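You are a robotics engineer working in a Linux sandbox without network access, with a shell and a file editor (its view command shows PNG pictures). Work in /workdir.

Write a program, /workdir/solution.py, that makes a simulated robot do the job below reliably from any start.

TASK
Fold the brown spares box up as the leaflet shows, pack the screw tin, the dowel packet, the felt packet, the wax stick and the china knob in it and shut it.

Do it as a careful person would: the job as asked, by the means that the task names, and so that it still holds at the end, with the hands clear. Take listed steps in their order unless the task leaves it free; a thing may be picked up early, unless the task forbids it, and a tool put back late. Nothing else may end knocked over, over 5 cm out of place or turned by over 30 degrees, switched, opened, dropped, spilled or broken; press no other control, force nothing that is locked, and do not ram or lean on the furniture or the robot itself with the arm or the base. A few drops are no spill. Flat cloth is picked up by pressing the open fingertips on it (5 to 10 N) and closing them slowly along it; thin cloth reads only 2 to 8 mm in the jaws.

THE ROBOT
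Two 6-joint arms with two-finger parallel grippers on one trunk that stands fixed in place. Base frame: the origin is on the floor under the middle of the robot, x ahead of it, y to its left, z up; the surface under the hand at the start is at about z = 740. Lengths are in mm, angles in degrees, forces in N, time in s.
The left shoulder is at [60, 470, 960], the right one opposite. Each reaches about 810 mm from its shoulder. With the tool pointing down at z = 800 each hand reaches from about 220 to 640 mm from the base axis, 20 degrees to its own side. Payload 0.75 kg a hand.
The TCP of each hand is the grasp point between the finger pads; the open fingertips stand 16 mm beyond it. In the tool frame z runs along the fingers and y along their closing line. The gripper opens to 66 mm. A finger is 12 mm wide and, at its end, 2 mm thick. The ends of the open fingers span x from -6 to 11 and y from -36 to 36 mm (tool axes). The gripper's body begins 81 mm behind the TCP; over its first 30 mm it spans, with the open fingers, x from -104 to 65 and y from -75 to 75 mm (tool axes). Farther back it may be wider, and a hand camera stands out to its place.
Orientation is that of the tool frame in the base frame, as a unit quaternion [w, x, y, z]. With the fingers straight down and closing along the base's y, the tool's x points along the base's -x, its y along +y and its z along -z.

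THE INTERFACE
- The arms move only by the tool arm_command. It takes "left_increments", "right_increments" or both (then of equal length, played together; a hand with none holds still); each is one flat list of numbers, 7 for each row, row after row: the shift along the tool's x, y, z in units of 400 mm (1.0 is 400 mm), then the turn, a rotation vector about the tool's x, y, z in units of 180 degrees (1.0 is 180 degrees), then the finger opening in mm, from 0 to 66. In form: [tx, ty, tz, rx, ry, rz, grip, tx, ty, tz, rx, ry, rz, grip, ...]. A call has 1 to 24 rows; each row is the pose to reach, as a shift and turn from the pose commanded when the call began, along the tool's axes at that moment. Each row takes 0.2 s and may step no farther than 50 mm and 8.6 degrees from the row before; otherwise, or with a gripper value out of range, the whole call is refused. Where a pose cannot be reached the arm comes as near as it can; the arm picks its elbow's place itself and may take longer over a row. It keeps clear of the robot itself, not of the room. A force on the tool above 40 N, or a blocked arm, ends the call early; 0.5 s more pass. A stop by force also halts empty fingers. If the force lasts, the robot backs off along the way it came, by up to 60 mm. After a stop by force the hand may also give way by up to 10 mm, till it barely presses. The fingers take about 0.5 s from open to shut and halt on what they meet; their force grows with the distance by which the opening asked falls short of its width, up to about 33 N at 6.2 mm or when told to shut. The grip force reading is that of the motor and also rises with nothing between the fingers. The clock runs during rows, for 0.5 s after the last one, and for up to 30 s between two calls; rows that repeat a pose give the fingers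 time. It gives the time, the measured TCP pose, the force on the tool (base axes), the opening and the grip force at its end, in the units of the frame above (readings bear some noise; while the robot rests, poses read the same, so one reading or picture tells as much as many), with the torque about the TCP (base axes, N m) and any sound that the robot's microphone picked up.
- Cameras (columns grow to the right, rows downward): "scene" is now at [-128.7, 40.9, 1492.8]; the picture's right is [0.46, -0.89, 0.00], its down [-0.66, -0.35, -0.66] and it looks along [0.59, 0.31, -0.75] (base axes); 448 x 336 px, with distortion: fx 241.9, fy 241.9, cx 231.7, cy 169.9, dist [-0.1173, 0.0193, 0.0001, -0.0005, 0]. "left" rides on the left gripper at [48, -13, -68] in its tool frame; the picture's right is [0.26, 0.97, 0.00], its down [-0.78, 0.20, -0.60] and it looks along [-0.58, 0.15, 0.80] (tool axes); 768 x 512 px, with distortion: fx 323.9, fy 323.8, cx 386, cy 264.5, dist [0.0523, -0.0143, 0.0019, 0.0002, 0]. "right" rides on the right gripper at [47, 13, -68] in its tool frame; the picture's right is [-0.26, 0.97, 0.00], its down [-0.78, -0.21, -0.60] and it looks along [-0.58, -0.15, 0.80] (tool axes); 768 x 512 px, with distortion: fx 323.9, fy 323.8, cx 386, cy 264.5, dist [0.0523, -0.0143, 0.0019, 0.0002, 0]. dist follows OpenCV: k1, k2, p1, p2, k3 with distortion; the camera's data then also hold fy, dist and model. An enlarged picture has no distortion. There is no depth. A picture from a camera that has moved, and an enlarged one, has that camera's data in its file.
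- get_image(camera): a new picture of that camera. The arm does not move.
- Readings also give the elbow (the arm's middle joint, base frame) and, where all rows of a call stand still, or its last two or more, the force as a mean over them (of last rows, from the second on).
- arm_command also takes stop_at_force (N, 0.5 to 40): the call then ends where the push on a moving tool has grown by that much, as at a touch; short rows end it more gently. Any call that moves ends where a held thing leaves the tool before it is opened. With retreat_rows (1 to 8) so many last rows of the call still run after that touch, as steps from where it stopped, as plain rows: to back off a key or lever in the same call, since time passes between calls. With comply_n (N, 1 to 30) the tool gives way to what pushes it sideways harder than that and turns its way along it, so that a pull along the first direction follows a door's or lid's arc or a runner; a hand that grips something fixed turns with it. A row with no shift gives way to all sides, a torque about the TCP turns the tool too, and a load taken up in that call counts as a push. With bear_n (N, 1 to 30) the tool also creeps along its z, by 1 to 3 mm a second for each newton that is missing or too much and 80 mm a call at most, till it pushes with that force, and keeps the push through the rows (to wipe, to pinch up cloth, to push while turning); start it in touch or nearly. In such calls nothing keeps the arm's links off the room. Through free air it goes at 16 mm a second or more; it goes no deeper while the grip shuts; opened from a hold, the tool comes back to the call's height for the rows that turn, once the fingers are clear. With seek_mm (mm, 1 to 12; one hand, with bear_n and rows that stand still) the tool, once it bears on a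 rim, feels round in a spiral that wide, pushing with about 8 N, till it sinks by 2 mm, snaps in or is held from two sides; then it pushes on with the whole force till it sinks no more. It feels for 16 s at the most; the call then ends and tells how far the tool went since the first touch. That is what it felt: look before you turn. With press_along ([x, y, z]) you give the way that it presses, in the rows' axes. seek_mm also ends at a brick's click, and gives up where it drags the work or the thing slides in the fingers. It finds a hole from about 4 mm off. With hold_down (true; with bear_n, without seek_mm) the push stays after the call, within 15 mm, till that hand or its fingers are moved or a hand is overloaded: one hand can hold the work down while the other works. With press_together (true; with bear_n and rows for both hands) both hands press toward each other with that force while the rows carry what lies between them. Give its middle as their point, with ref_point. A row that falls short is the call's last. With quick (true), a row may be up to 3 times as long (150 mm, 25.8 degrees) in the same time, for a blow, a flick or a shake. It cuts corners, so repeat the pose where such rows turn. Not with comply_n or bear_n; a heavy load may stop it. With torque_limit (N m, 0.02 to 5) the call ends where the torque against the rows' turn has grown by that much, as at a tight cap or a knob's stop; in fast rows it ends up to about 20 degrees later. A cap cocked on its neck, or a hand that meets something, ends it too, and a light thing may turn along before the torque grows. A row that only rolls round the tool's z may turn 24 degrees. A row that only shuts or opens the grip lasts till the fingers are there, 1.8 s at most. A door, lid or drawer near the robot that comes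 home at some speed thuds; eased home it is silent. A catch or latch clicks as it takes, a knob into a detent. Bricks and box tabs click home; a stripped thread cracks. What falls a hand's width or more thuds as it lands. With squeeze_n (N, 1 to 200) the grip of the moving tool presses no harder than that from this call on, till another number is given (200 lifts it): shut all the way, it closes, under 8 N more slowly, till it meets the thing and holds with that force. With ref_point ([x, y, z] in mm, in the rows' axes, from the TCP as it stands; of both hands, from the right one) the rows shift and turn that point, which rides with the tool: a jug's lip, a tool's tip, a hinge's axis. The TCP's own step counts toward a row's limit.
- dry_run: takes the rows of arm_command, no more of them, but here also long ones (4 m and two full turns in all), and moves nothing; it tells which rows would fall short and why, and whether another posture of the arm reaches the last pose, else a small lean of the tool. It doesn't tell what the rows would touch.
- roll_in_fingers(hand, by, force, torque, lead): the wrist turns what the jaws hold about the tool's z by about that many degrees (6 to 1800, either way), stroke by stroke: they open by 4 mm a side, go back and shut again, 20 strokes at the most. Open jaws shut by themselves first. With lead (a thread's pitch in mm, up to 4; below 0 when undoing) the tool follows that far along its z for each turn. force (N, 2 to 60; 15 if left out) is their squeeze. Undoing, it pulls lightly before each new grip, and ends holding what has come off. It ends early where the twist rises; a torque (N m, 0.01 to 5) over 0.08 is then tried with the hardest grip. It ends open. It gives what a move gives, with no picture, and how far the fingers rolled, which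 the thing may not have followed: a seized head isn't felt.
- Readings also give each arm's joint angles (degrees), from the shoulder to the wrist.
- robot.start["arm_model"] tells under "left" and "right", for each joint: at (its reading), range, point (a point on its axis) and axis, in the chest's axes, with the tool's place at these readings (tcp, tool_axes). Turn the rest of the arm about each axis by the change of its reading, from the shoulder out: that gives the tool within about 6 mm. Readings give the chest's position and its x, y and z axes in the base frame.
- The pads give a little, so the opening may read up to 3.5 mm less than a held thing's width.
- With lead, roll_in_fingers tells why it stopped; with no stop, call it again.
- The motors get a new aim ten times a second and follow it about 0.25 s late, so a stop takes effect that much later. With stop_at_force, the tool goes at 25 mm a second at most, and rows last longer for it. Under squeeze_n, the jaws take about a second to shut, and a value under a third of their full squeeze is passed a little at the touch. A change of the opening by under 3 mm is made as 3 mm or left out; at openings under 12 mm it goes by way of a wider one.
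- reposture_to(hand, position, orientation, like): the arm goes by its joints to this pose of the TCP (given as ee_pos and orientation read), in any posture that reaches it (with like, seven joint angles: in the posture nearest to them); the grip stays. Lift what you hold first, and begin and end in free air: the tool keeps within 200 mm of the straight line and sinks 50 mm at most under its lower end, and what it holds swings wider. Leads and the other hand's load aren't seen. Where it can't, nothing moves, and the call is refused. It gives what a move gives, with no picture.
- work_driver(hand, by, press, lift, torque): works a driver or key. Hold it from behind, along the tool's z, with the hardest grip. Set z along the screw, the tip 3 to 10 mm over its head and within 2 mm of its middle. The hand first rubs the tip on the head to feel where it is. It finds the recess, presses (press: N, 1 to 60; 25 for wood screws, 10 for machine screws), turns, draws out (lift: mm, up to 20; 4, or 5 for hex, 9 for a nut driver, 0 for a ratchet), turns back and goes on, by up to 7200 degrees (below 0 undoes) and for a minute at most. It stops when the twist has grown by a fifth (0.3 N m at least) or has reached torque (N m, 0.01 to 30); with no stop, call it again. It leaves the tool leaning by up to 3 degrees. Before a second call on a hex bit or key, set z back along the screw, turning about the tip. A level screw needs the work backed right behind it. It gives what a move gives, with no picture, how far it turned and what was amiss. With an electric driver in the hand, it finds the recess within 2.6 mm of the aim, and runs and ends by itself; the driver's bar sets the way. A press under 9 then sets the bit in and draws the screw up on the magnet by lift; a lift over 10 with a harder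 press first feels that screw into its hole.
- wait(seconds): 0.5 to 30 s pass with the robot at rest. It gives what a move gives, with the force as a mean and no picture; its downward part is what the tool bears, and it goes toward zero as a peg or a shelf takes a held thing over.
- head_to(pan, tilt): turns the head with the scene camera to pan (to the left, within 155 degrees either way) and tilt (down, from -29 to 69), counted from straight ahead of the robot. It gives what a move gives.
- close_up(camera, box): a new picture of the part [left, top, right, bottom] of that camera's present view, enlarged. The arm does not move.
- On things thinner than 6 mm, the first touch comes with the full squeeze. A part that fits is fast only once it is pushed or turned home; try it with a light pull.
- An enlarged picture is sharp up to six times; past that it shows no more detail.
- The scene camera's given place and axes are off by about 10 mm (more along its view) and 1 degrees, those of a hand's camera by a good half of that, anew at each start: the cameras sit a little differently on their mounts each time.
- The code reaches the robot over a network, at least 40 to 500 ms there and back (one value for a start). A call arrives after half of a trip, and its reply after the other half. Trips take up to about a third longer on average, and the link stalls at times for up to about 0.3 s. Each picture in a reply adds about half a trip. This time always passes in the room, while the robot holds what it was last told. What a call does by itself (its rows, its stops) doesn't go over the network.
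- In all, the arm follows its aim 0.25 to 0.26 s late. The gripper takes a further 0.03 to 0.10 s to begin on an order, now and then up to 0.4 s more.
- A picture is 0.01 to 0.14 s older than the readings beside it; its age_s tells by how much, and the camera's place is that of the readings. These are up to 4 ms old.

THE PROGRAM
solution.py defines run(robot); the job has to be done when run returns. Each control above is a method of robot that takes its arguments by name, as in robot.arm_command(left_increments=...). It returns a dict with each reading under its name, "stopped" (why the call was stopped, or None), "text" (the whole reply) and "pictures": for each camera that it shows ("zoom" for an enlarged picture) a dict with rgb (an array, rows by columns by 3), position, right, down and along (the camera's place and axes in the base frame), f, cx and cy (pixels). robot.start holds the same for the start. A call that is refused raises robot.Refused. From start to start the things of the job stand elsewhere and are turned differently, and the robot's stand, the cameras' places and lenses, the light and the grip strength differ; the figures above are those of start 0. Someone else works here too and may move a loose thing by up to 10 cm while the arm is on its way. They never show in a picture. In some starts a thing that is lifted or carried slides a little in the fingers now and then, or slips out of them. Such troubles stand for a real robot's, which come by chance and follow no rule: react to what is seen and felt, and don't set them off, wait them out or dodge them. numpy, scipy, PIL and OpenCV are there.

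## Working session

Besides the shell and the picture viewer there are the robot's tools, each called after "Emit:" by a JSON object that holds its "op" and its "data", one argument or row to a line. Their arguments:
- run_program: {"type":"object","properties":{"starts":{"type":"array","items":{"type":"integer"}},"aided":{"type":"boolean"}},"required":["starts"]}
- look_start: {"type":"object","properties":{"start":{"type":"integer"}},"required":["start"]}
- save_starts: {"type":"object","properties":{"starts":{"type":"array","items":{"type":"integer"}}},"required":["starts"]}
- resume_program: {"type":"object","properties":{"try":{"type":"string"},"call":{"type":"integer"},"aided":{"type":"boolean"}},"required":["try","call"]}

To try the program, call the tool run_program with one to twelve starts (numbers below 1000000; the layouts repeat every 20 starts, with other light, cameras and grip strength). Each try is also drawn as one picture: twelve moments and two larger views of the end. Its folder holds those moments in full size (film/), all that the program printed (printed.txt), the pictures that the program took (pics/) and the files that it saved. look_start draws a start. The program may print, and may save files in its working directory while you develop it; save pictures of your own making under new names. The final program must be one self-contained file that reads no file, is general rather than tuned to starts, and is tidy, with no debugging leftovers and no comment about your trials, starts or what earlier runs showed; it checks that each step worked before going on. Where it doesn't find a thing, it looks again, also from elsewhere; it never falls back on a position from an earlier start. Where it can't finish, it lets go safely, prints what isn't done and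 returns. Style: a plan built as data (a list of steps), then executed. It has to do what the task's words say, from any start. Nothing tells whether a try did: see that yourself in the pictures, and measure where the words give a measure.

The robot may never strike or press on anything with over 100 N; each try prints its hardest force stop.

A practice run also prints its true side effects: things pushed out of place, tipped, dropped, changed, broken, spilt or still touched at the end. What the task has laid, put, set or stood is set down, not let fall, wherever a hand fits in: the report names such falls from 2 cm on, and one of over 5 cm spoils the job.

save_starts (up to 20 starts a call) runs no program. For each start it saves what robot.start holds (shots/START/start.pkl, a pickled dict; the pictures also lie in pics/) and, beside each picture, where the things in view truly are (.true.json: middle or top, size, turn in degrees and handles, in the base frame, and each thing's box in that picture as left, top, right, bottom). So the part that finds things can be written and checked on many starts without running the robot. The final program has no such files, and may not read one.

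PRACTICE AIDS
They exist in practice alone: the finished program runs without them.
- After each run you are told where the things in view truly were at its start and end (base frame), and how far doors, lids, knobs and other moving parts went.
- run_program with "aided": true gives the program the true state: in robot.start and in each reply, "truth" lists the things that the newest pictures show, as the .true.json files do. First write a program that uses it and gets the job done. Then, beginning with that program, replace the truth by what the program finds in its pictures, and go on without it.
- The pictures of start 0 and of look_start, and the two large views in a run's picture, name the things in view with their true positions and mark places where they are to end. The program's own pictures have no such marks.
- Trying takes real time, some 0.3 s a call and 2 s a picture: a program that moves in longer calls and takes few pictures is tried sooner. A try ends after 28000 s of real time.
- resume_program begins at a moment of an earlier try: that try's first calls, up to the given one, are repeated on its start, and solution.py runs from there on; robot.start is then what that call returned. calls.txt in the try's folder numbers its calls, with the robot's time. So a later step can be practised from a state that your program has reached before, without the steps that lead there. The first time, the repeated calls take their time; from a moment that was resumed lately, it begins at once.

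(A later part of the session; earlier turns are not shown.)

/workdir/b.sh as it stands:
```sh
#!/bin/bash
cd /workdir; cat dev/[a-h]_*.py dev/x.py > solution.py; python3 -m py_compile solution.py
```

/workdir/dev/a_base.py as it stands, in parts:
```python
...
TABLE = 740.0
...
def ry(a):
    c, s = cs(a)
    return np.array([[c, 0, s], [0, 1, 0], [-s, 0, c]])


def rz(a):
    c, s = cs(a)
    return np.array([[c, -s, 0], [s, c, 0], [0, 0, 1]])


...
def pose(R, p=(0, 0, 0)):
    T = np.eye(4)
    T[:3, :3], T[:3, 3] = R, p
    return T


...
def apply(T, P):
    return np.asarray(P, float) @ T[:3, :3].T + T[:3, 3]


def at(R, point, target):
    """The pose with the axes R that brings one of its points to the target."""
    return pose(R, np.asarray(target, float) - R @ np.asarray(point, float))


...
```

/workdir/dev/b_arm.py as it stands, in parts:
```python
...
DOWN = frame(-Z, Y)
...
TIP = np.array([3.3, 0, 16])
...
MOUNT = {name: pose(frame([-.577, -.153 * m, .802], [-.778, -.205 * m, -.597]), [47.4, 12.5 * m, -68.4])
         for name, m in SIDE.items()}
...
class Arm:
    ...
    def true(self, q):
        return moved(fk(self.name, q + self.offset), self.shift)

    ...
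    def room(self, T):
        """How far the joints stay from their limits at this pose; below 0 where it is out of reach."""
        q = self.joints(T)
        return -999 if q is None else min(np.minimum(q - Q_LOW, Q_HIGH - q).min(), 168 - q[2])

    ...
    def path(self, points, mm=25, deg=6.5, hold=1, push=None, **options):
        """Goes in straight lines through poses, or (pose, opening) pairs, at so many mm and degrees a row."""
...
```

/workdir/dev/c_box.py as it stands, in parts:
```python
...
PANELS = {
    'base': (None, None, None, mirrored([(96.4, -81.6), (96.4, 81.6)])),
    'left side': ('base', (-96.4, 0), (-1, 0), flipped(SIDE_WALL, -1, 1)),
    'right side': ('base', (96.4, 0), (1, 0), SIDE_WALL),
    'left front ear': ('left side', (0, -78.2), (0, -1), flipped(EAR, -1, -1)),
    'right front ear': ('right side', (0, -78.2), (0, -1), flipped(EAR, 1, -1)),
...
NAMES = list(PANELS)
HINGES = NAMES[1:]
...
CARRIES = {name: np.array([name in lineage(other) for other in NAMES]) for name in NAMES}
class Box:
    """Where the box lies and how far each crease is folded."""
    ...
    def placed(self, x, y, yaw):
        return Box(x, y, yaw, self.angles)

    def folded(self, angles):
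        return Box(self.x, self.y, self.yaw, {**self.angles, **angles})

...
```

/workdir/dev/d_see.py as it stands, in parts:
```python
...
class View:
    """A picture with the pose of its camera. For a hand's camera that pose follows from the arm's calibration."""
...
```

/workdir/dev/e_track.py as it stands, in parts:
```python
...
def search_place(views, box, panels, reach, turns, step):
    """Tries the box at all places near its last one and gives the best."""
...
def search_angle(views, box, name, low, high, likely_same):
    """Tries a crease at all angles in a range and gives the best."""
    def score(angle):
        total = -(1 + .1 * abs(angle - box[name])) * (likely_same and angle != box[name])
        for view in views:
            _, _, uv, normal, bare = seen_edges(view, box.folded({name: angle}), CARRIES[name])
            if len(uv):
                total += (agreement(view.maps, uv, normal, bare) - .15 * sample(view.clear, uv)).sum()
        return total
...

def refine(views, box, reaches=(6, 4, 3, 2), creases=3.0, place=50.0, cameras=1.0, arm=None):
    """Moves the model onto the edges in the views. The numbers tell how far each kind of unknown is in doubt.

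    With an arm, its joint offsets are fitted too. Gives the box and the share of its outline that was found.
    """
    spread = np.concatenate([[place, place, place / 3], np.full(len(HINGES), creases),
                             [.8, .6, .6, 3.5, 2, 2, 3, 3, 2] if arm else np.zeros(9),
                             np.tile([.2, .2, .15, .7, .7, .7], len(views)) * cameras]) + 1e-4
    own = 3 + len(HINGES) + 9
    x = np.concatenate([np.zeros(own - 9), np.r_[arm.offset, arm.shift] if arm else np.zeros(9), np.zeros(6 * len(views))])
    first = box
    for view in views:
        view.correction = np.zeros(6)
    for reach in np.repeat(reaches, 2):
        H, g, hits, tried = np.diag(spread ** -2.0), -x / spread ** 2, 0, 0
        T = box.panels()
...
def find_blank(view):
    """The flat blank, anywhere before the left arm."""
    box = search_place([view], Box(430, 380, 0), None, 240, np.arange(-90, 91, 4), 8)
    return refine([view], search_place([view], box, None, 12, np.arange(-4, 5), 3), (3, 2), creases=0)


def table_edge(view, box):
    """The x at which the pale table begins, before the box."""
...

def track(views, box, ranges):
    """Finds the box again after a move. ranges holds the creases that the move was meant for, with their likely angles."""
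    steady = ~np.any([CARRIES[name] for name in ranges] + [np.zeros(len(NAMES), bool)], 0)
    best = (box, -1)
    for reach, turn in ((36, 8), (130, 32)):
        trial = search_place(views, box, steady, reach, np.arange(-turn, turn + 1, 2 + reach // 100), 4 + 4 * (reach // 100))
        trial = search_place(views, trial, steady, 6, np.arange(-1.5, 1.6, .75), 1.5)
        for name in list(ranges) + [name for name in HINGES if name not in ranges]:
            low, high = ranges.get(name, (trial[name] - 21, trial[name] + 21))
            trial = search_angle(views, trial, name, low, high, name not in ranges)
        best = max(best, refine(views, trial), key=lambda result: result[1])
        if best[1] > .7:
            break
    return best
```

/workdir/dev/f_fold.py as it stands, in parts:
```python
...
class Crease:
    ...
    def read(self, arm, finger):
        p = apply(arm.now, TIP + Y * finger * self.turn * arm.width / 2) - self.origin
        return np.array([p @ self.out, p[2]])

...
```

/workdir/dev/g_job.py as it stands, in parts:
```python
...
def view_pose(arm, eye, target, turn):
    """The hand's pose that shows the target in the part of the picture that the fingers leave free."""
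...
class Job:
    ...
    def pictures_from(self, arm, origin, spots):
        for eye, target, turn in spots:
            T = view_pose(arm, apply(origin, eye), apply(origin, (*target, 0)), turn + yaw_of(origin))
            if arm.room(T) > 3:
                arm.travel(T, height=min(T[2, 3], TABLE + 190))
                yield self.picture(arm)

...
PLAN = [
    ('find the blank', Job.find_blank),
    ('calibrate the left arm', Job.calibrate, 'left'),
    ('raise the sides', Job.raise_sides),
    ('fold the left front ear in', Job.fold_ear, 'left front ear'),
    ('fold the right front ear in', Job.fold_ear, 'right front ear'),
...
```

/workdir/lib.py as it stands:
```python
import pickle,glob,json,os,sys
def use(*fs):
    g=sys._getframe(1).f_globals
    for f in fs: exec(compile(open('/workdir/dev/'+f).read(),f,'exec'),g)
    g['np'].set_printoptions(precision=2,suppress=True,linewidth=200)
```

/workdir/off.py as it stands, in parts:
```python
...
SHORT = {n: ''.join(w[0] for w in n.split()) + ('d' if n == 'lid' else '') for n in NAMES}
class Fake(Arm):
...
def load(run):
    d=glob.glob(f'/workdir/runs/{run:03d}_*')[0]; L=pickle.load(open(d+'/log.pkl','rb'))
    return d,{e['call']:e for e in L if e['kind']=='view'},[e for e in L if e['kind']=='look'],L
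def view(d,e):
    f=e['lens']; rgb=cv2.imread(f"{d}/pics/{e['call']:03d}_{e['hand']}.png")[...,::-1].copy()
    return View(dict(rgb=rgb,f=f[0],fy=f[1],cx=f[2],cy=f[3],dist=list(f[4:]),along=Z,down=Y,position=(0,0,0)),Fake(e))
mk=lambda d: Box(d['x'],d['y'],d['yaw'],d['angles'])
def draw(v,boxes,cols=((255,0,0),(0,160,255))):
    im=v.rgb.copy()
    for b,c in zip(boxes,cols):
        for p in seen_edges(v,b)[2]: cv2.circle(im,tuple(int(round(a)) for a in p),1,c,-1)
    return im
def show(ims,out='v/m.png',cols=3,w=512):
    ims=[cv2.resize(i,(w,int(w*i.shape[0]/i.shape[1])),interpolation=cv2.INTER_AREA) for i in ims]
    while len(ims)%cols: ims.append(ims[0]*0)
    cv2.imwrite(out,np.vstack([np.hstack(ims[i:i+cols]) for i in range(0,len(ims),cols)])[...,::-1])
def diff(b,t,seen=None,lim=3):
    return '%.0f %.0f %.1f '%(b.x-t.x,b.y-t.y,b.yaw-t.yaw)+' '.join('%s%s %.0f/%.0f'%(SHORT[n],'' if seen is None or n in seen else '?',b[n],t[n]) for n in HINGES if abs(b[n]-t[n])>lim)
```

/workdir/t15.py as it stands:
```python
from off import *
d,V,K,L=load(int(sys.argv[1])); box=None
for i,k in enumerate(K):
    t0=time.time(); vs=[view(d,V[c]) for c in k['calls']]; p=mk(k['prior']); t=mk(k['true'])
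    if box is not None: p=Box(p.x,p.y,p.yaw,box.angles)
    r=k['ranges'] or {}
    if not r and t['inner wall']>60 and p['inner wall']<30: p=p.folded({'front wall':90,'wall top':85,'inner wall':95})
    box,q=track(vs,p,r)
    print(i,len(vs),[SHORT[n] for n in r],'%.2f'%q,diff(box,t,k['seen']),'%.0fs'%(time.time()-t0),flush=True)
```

```bash
cd /workdir; python3 - <<'EOF'
s=open('off.py').read()
s=s.replace("""    return d,{e['call']""","""    P=sorted(glob.glob(d+'/pics/*_left.png')+glob.glob(d+'/pics/*_right.png'),key=lambda p:int(os.path.basename(p).split('_')[0]))
    for e,p in zip([e for e in L if e['kind']=='view'][::-1],P[::-1]): e['file']=p
    return d,{e['call']""").replace("""cv2.imread(f"{d}/pics/{e['call']:03d}_{e['hand']}.png")""","cv2.imread(e['file'])")
open('off.py','w').write(s)
EOF
python3 t15.py 83
```

```text
0 3 ['ls'] 0.94 0 1 0.1 lfe -3/-0 lbe 9/0 2s
1 3 ['ls'] 0.92 0 0 0.0 ls 24/31 lfe 14/-0 lbe 5/0 2s
2 3 ['ls'] 0.87 0 1 0.1 ls 53/69 lfe 7/-0 lbe 6/0 2s
3 3 ['ls'] 0.94 0 1 0.0  2s
4 3 ['ls'] 0.91 0 0 0.1  2s
5 3 [] 0.92 0 0 0.1  4s
6 3 [] 0.93 -0 1 0.0  2s
7 3 ['rs'] 0.89 -0 0 0.0  2s
8 3 ['rs'] 0.88 0 0 0.0 lf -3/0 2s
9 3 ['rs'] 0.94 -3 -0 0.1 wt 6/-0 2s
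10 3 ['rs'] 0.83 -3 0 -0.0 ls 82/85 wt 8/-0 llw -6/0 2s
11 3 ['rs'] 0.88 1 0 0.2 lfe -17/-12 lbe -8/-12 wt 7/0 iw -3/0 llw -4/0 2s
12 3 ['lfe'] 0.85 0 0 0.2 wt 7/0 iw -4/0 2s
13 3 ['rfe'] 0.77 -0 -0 0.1 wt 5/-0 iw -5/0 lf? -19/0 2s
14 3 ['lbe'] 0.78 -0 -0 0.1 rfe 96/55 wt 4/-0 lf -27/0 2s
15 3 ['rbe'] 0.74 -1 -0 -0.1 rfe 95/55 rbe 70/84 wt 4/-0 iw -4/0 lf -27/0 2s
16 3 [] 0.80 0 0 0.2 rfe 95/54 wt 3/-0 iw -4/0 lf? -4/0 2s
17 3 ['wt'] 0.79 1 0 0.1 rfe 94/54 lf? -6/0 2s
18 3 ['wt'] 0.75 0 -0 -0.0 rfe 94/54 iw -5/-1 lf? -26/0 2s
19 3 ['wt'] 0.76 0 -0 -0.0 rfe 95/54 wt 28/24 iw -6/1 lf? -27/0 2s
20 3 ['wt'] 0.83 0 -0 0.1 rfe 92/54 iw -7/0 lf? -39/0 2s
21 3 ['wt'] 0.85 0 -0 0.0 rfe 94/54 wt 48/42 iw -7/1 lf? -41/0 2s
22 3 ['wt'] 0.83 1 0 0.0 rfe 100/55 wt 87/65 iw -25/1 lf? -42/0 2s
23 3 ['wt'] 0.78 0 0 -0.1 rfe 100/55 wt 98/85 iw -15/2 llw -5/0 rlw -3/0 lf? -42/0 2s
24 3 ['fw'] 0.77 -0 -0 0.0 lfe 78/83 rfe 99/55 wt 98/86 iw -12/1 llw -4/0 rlw -3/0 lf? -42/0 2s
25 3 ['fw'] 0.76 0 -0 0.1 lfe 78/83 rfe 100/58 fw 24/31 wt 93/74 iw -13/0 llw? -4/0 lf? -43/0 2s
26 3 ['fw'] 0.76 0 0 0.2 rfe 97/64 fw 33/40 wt 90/74 iw -11/-1 llw? -6/0 lf? -44/0 2s
27 3 ['fw'] 0.75 0 -0 -0.1 lfe 84/87 fw 45/52 wt 91/72 iw -14/-1 llw? -7/0 rlw -3/0 lf? -43/0 2s
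28 3 ['fw'] 0.74 0 -0 0.1 fw 51/58 wt 91/71 iw -14/-1 llw? -7/0 rlw -4/0 lf? -43/0 2s
29 3 ['fw'] 0.73 -0 -1 0.0 lfe 96/90 rfe 92/89 fw 56/62 wt 88/70 iw -12/-1 llw? -9/0 lf? -43/0 2s
30 3 ['ls'] 0.72 0 -1 0.1 ls 83/86 lfe 96/90 rfe 92/89 fw 55/62 wt 89/71 iw -12/-1 llw? -7/0 rlw -4/0 lf? -44/0 2s
31 3 ['rs'] 0.71 0 -0 0.0 ls 83/86 lfe 96/90 rfe 93/89 fw 55/62 wt 89/71 iw -12/-1 llw? -12/0 rlw -3/0 lf? -64/0 2s
32 3 [] 0.76 1 -0 0.2 lfe 96/90 rfe 96/90 iw 105/97 llw? -10/0 rlw -3/0 lf? -64/0 2s
33 3 [] 0.83 1 0 0.2 lfe 96/90 rfe 85/90 iw 104/96 llw? -5/0 lf? -42/0 2s
34 3 ['lf'] 0.86 1 -0 0.2 lfe 79/90 rfe 67/90 wt 65/84 iw 83/96 2s
35 3 ['lf'] 0.88 1 -1 0.2 lfe 79/90 rfe 68/90 wt 64/84 iw 83/96 2s
36 3 ['lf'] 0.84 1 -1 0.2 ls 86/90 lfe 84/90 rfe 68/90 fw 93/90 wt 64/84 iw 84/96 2s
37 3 ['llw'] 0.84 1 -1 0.2 ls 86/90 lfe 84/90 rfe 78/90 wt 64/84 iw 83/95 2s
38 3 ['llw'] 0.83 1 -1 0.2 ls 86/90 lfe 84/90 rfe 78/90 wt 65/84 iw 83/95 2s
39 3 ['llw'] 0.84 1 -1 0.1 ls 86/90 lfe 85/90 rfe 74/90 wt 66/84 iw 82/95 2s
40 3 ['llw'] 0.84 1 -0 0.2 ls 86/90 lfe 82/90 rfe 73/90 wt 70/84 iw 80/95 2s
41 3 ['llw'] 0.85 1 -0 0.1 ls 86/90 lfe 83/90 rfe 70/90 wt 70/84 iw 79/95 2s
42 3 ['rlw'] 0.85 1 -0 0.1 lfe 80/90 rfe 70/90 wt 71/84 iw 78/95 2s
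43 3 ['rlw'] 0.88 1 -0 0.1 lfe 80/90 rfe 71/90 wt 72/84 iw 77/95 2s
44 3 ['rlw'] 0.89 1 -0 0.1 lfe? 80/90 rfe 67/90 wt 74/84 iw 76/95 2s
45 3 ['rlw'] 0.86 1 -0 0.0 ls 86/90 lfe? 81/90 rfe 68/90 wt 75/84 iw 75/95 2s
46 3 [] 0.87 1 0 0.1 ls 86/90 lfe 83/90 rfe 84/90 wt 80/85 iw 74/94 2s
47 3 ['bw'] 0.85 1 0 0.1 lfe 84/90 rfe 85/90 wt 80/88 iw 73/91 2s
```

```bash
cd /workdir; cat > t16.py <<'EOF'
from off import *
d,V,K,L=load(int(sys.argv[1])); ims=[]
for i in map(int,sys.argv[2:]):
    k=K[i]; vs=[view(d,V[c]) for c in k['calls']]; p=mk(k['prior']); t=mk(k['true'])
    box,q=track(vs,p,k['ranges'] or {}); print(i,diff(box,t,k['seen']))
    t=t.placed(box.x,box.y,box.yaw)
    ims+=[draw(v,[t,box],((0,160,255),(255,0,0)))[:330] for v in vs]
show(ims,cols=2 if len(ims)<=4 else 3,w=768 if len(ims)<=4 else 640)
EOF
python3 t16.py 83 2 22 29
```

```text
2 0 1 0.1 
22 0 0 0.0 lf? -26/0
29 0 -0 -0.1 llw? 7/0 rlw 9/0 lf? -15/0
```

View /workdir/v/m.png

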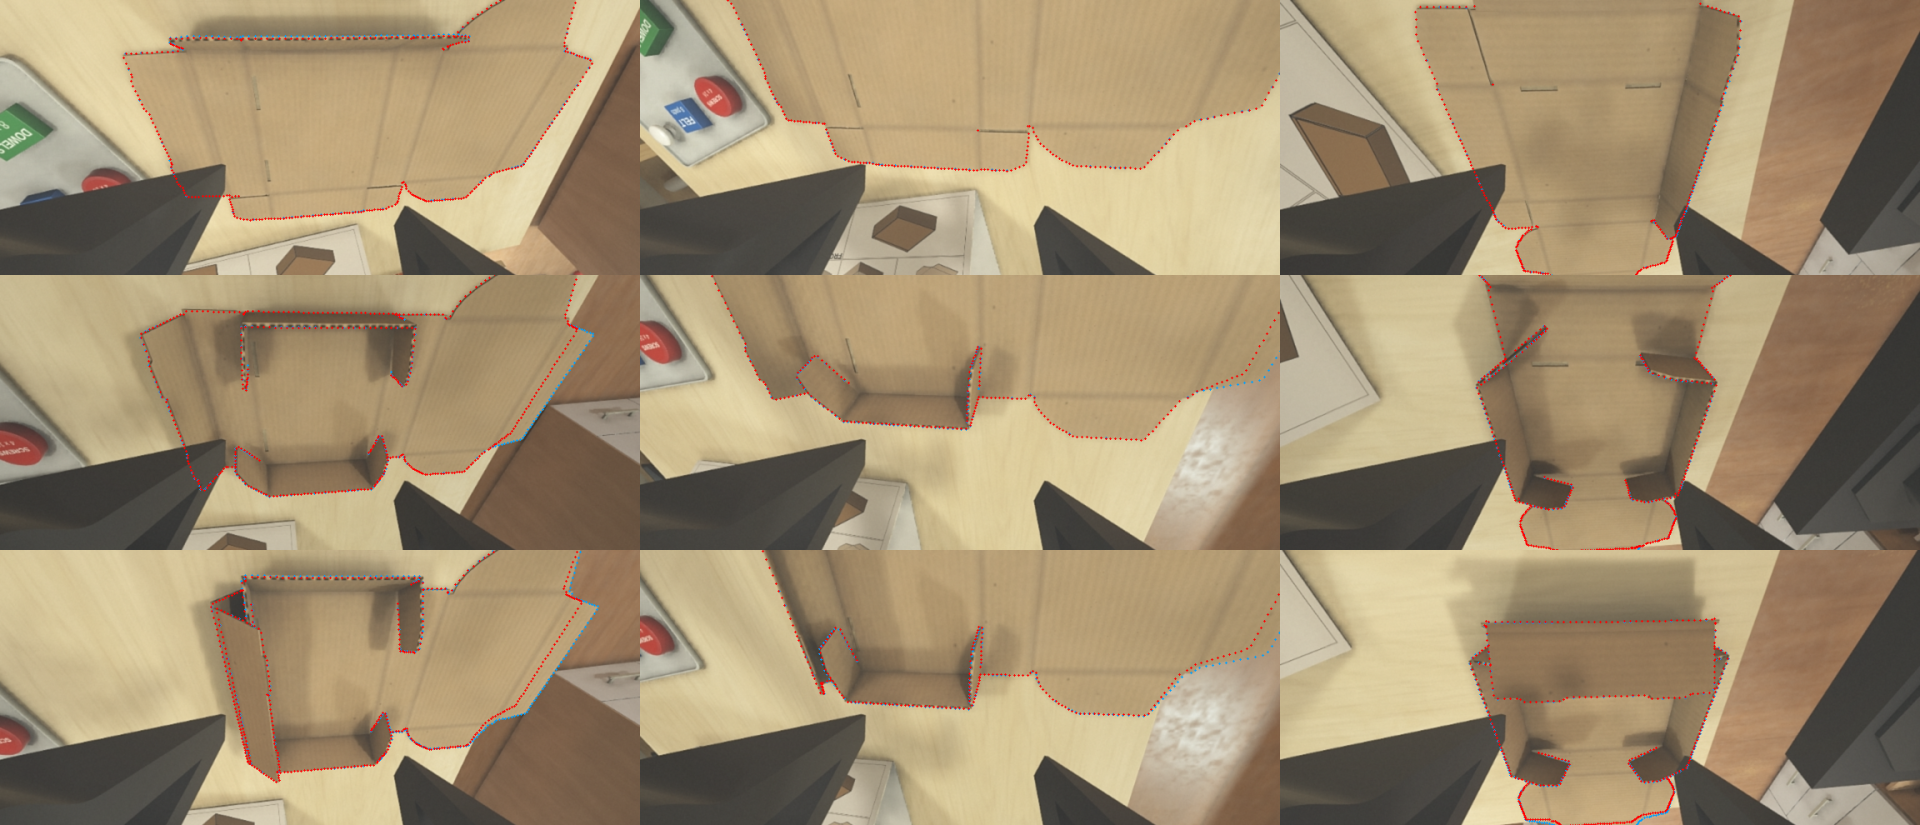

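```bash
cd /workdir; python3 - <<'EOF'
s=open('dev/e_track.py').read()
a=s.index('def track')
s=s[:a]+'''def track(views, box, ranges, loose):
    """Finds the box again after a move. Gives it and the share of its outline that was found.

    ranges holds the creases that the move was meant for, with their likely angles; the loose ones may have changed too.
    """
    steady = ~np.any([CARRIES[name] for name in ranges] + [np.zeros(len(NAMES), bool)], 0)
    loose = [name for name in HINGES if name in loose and name not in ranges]
    best = (box, -1)
    for reach, step, turns in ((36, 4, np.arange(-8, 9, 2)), (136, 8, np.arange(-33, 34, 3))):
        trial = search_place(views, box, steady, reach, turns, step)
        trial = search_place(views, trial, steady, 6, np.arange(-1.5, 1.6, .75), 1.5)
        for name in [*ranges, *loose, *ranges]:
            span = 45 if 'ear' in name else 21
            trial = search_angle(views, trial, name, *ranges.get(name, (trial[name] - span, trial[name] + span)), name in loose)
        best = max(best, refine(views, trial, loose=[*ranges, *loose]), key=lambda result: result[1])
        if best[1] > .7:
            break
    return best
'''
s=s.replace('''def refine(views, box, reaches=(6, 4, 3, 2), creases=3.0, place=50.0, cameras=1.0, arm=None):
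    """Moves the model onto the edges in the views. The numbers tell how far each kind of unknown is in doubt.

    With an arm, its joint offsets are fitted too. Gives the box and the share of its outline that was found.
    """
    spread = np.concatenate([[place, place, place / 3], np.full(len(HINGES), creases),''','''def refine(views, box, reaches=(6, 4, 3, 2), loose=(), arm=None):
    """Moves the model and its loose creases onto the edges in the views. With an arm, its joint offsets are fitted too.

    Gives the box and the share of its outline that was found.
    """
    spread = np.concatenate([[50, 50, 17], [3.0 * (name in loose) for name in HINGES],''').replace(", len(views)) * cameras])",", len(views))])").replace(", creases=0","")
s=s.replace("""total = -(1 + .1 * abs(angle - box[name])) * (likely_same and angle != box[name])""","""total = -likely_same * min(abs(angle - box[name]), 1 + .05 * abs(angle - box[name]))""")
open('dev/e_track.py','w').write(s)
s=open('dev/g_job.py').read().replace(", creases=0",""); open('dev/g_job.py','w').write(s)
EOF
cat > t15.py <<'EOF'
from off import *
d,V,K,L=load(int(sys.argv[1])); box=None; loose=set()
for i,k in enumerate(K):
    t0=time.time(); vs=[view(d,V[c]) for c in k['calls']]; p=mk(k['prior']); t=mk(k['true'])
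    if box is not None: p=Box(p.x,p.y,p.yaw,box.angles)
    r=k['ranges'] or {}; loose|=set(r)
    for n in r:
        if 'side' in n and p[n]>60: loose|={m for m in HINGES if PANELS[m][0]==n}
    if not r and t['inner wall']>60 and p['inner wall']<30: p=p.folded({'front wall':90,'wall top':85,'inner wall':95,'left front ear':90,'right front ear':90,'left side':90,'right side':90}); loose={'left back ear','right back ear'}
    box,q=track(vs,p,r,loose)
    s=diff(box,t,k['seen'])
    if q<.8 or len(s)>12: print(i,[SHORT[n] for n in r],'%.2f'%q,s,flush=True)
EOF
time python3 t15.py 83
```

```text
10 ['rs'] 0.85 -3 1 0.1 ls 82/85
11 ['rs'] 0.89 0 0 0.0 lbe -17/-12
13 ['rfe'] 0.76 -0 -1 0.0 
14 ['lbe'] 0.76 -1 -0 0.1 
15 ['rbe'] 0.77 -1 0 -0.1 
18 ['wt'] 0.77 0 -0 -0.0 
19 ['wt'] 0.77 -0 -0 0.0 
20 ['wt'] 0.78 -0 -0 0.1 
21 ['wt'] 0.78 -0 -0 0.0 
22 ['wt'] 0.78 0 0 0.0 
23 ['wt'] 0.79 -0 0 -0.0 
24 ['fw'] 0.75 -0 0 0.1 lfe 93/83
25 ['fw'] 0.72 0 0 0.2 lfe 93/83 fw 26/31 wt 81/74
26 ['fw'] 0.69 0 1 0.1 ls 79/83 fw 34/40 wt 79/74
27 ['fw'] 0.72 -0 0 -0.1 lfe 84/87
28 ['fw'] 0.68 -0 -0 0.0 lfe 95/88 rfe 87/84
29 ['fw'] 0.67 -0 -0 -0.0 lfe 95/90 rfe 92/89
30 ['ls'] 0.68 0 -0 0.1 lfe 97/90
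31 ['rs'] 0.66 0 -0 0.1 lfe 96/90
32 [] 0.64 0 -0 0.1 
47 ['bw'] 0.80 1 -0 -0.0 wt 85/88 iw 95/91 ld -0/3
real	1m41.928s
user	1m36.770s
sys	0m0.607s
```

```bash
cd /workdir; cat > t17.py <<'EOF'
from off import *
A=Fake(dict(hand='left',offset=np.zeros(6),shift=np.zeros(3),mount=MOUNT['left'],q=None,width=66))
def pitch(n,p,yaw):
    yaws=[yaw+k*180 for k in (0,1)] if n in('dowel packet','wax stick') else [yaw+k*90 for k in range(4)] if 'felt' in n else range(0,360,15)
    for t in range(0,50,5):
        for y in yaws:
            for s in (1,-1):
                R=rz(y)@ry(s*t)@DOWN
                if min(A.room(at(R,TIP,(*p,746+h))) for h in (0,70))>3: return t
    return 99
for s in range(20):
    T={t['name']:t for t in json.load(open(f'shots/{s}/pics/000_scene.true.json'))['things']}
    st=pickle.load(open(f'shots/{s}/start.pkl','rb')); tr=T['flat grey tray']; b=T['brown spares box']
    edge=table_edge(View(st['pictures']['scene']),Box(*b['centre'][:2],b['yaw']))
    C=apply(pose(rz(tr['yaw']),tr['centre']),[(a*125,c*100,0) for a in(-1,1) for c in(-1,1)])
    dx=min(0,edge+10-C[:,0].min()); dy=b['centre'][1]+8-82-30-C[:,1].max()
    it={n:t for n,t in T.items() if n.split()[-1] in('tin','packet','stick','knob')}
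    print(s,'tray',tr['centre'][:2],tr['yaw'],'edge %.0f room %.0f %.0f'%(edge,dx,dy),[pitch(n,t['centre'][:2],t['yaw']) for n,t in it.items()],[pitch(n,np.array(t['centre'][:2])+(dx,dy),t['yaw']) for n,t in it.items()])
EOF
python3 t17.py
```

```text
0 tray [414.0, 22.0] -92.0 edge 249 room -51 134 [0, 0, 5, 0, 20] [0, 0, 0, 0, 0]
1 tray [399.0, 18.0] -96.0 edge 283 room 0 139 [0, 0, 5, 0, 20] [0, 0, 0, 0, 0]
2 tray [454.0, 14.0] 132.0 edge 274 room -12 109 [30, 25, 5, 0, 0] [5, 0, 0, 0, 0]
3 tray [424.0, 24.0] -85.0 edge 267 room -36 138 [0, 0, 5, 5, 25] [0, 0, 0, 0, 0]
4 tray [408.0, 12.0] 176.0 edge 273 room 0 174 [20, 0, 5, 0, 0] [0, 0, 0, 0, 0]
5 tray [458.0, -26.0] 71.0 edge 274 room -39 121 [15, 99, 5, 99, 0] [0, 0, 0, 0, 0]
6 tray [443.0, -6.0] 179.0 edge 276 room -30 111 [35, 10, 25, 0, 5] [5, 0, 0, 0, 0]Traceback (most recent call last):
  File "/workdir/t17.py", line 13, in <module>
    st=pickle.load(open(f'shots/{s}/start.pkl','rb')); tr=T['flat grey tray']; b=T['brown spares box']
                                                          ~^^^^^^^^^^^^^^^^^^
KeyError: 'flat grey tray'
```

```bash
cd /workdir; python3 -c "
import json
for s in range(20):
    print(s,[(t['name'],t.get('size')) for t in json.load(open(f'shots/{s}/pics/000_scene.true.json'))['things'] if 'brown' not in t['name'] and t['name'].split()[-1] not in('tin','packet','stick','knob')], sum(t['name'].split()[-1] in('tin','packet','stick','knob') for t in json.load(open(f'shots/{s}/pics/000_scene.true.json'))['things']))
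" | cut -c1-150; sed -i "s/T={t\['name'\]:t for t in json.load(open(f'shots\/{s}\/pics\/000_scene.true.json'))\['things'\]}/T={t['name']:t for f in glob.glob(f'shots\/{s}\/pics\/*.true.json') for t in json.load(open(f))['things']}\n    if 'flat grey tray' not in T: continue/" t17.py; python3 t17.py | tail -13
```

```text
0 [('flat grey tray', [250.0, 200.0, 10.0])] 5
1 [('flat grey tray', [250.0, 200.0, 10.0])] 5
2 [('flat grey tray', [250.0, 200.0, 10.0])] 5
3 [('flat grey tray', [250.0, 200.0, 10.0])] 5
4 [('flat grey tray', [250.0, 200.0, 10.0])] 5
5 [('flat grey tray', [250.0, 200.0, 10.0])] 5
6 [('flat grey tray', [250.0, 200.0, 10.0])] 5
7 [] 5
8 [('flat grey tray', [250.0, 200.0, 10.0])] 5
9 [('flat grey tray', [250.0, 200.0, 10.0])] 5
10 [('flat grey tray', [250.0, 200.0, 10.0])] 5
11 [('flat grey tray', [250.0, 200.0, 10.0])] 5
12 [('flat grey tray', [250.0, 200.0, 10.0])] 5
13 [('flat grey tray', [250.0, 200.0, 10.0])] 5
14 [('flat grey tray', [250.0, 200.0, 10.0])] 5
15 [('flat grey tray', [250.0, 200.0, 10.0])] 5
16 [('flat grey tray', [250.0, 200.0, 10.0])] 5
17 [] 5
18 [('flat grey tray', [250.0, 200.0, 10.0])] 5
19 [('flat grey tray', [250.0, 200.0, 10.0])] 5
5 tray [458.0, -26.0] 71.0 edge 274 room -39 121 [15, 99, 5, 99, 0] [0, 0, 0, 0, 0]
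6 tray [443.0, -6.0] 179.0 edge 276 room -30 111 [35, 10, 25, 0, 5] [5, 0, 0, 0, 0]
8 tray [403.0, 51.0] -100.0 edge 202 room -71 128 [0, 0, 0, 0, 10] [0, 0, 0, 0, 0]
9 tray [388.0, 25.0] 113.0 edge 234 room -3 121 [10, 10, 0, 0, 0] [0, 0, 0, 0, 0]
10 tray [447.0, 18.0] 92.0 edge 260 room -73 155 [15, 30, 0, 0, 0] [0, 0, 0, 0, 0]
11 tray [427.0, 8.0] 160.0 edge 269 room 0 155 [30, 10, 10, 0, 0] [0, 0, 0, 0, 0]
12 tray [463.0, -15.0] -173.0 edge 290 room -27 162 [45, 20, 30, 0, 15] [0, 0, 0, 0, 0]
13 tray [434.0, -13.0] 176.0 edge 245 room -47 163 [35, 15, 20, 0, 5] [0, 0, 0, 0, 0]
14 tray [418.0, 13.0] -87.0 edge 255 room -47 157 [0, 0, 5, 5, 25] [0, 0, 0, 0, 0]
15 tray [467.0, -19.0] -96.0 edge 275 room -69 120 [10, 0, 30, 25, 99] [0, 0, 0, 0, 0]
16 tray [470.0, -26.0] -19.0 edge 272 room -37 136 [0, 15, 10, 99, 30] [0, 0, 0, 0, 0]
18 tray [446.0, 29.0] 68.0 edge 267 room -29 92 [0, 99, 0, 99, 0] [0, 0, 0, 0, 0]
19 tray [431.0, 43.0] -90.0 edge 284 room -37 125 [0, 0, 5, 0, 20] [0, 0, 0, 0, 0]
```

```bash
cd /workdir; cat > dev/x.py <<'EOF'
RESUME=None; STOP=None
def tray_pics(job):
    list(job.pictures_from(job.left, pose(np.eye(3), (430, 10, TABLE)), [((-20, 130, 300), (0, 0), -105), ((-110, 90, 290), (0, 0), -60), ((-40, 110, 280), (0, 0), 75), ((-60, 90, 180), (0, 20), -105)]))
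    return True
PLAN[2:]=[('tray', tray_pics)]
EOF
./b.sh; python3 - <<'EOF'
from off import *; use('g_job.py')
A=Fake(dict(hand='left',offset=np.zeros(6),shift=np.zeros(3),mount=MOUNT['left'],q=None,width=66))
o=pose(np.eye(3), (430, 10, TABLE))
for e,t,y in [((-20, 130, 300), (0, 0), -105), ((-110, 90, 290), (0, 0), -60), ((-40, 110, 280), (0, 0), 75), ((-60, 90, 180), (0, 20), -105),((0, 60, 300), (0, 0), -105),((0, 60, 300), (0, 0), -60),((0, 60, 300), (0, 0), 120),((0, 20, 250), (0, 0), 120)]:
    T=view_pose(A,apply(o,e),apply(o,(*t,0)),y); print(A.room(T),T[:3,3],T[:3,2])
EOF
```

```text
42.73214800889919 [414.35  77.77 983.52] [ 0.06 -0.21 -0.98]
47.33116473039594 [367.93  56.39 976.31] [ 0.21 -0.15 -0.97]
56.38463648493149 [401.56 124.49 936.77] [ 0.12 -0.54 -0.83]
37.528209691196054 [391.78  41.07 864.02] [ 0.3  -0.16 -0.94]
-999 [429.89  20.98 971.6 ] [ 0.  0. -1.]
-999 [454.08  30.53 969.69] [-0.14 -0.05 -0.99]
11.185309417121118 [405.24  78.73 960.05] [ 0.14 -0.33 -0.93]
5.242270118521901 [405.44  48.25 911.61] [ 0.14 -0.22 -0.97]
```

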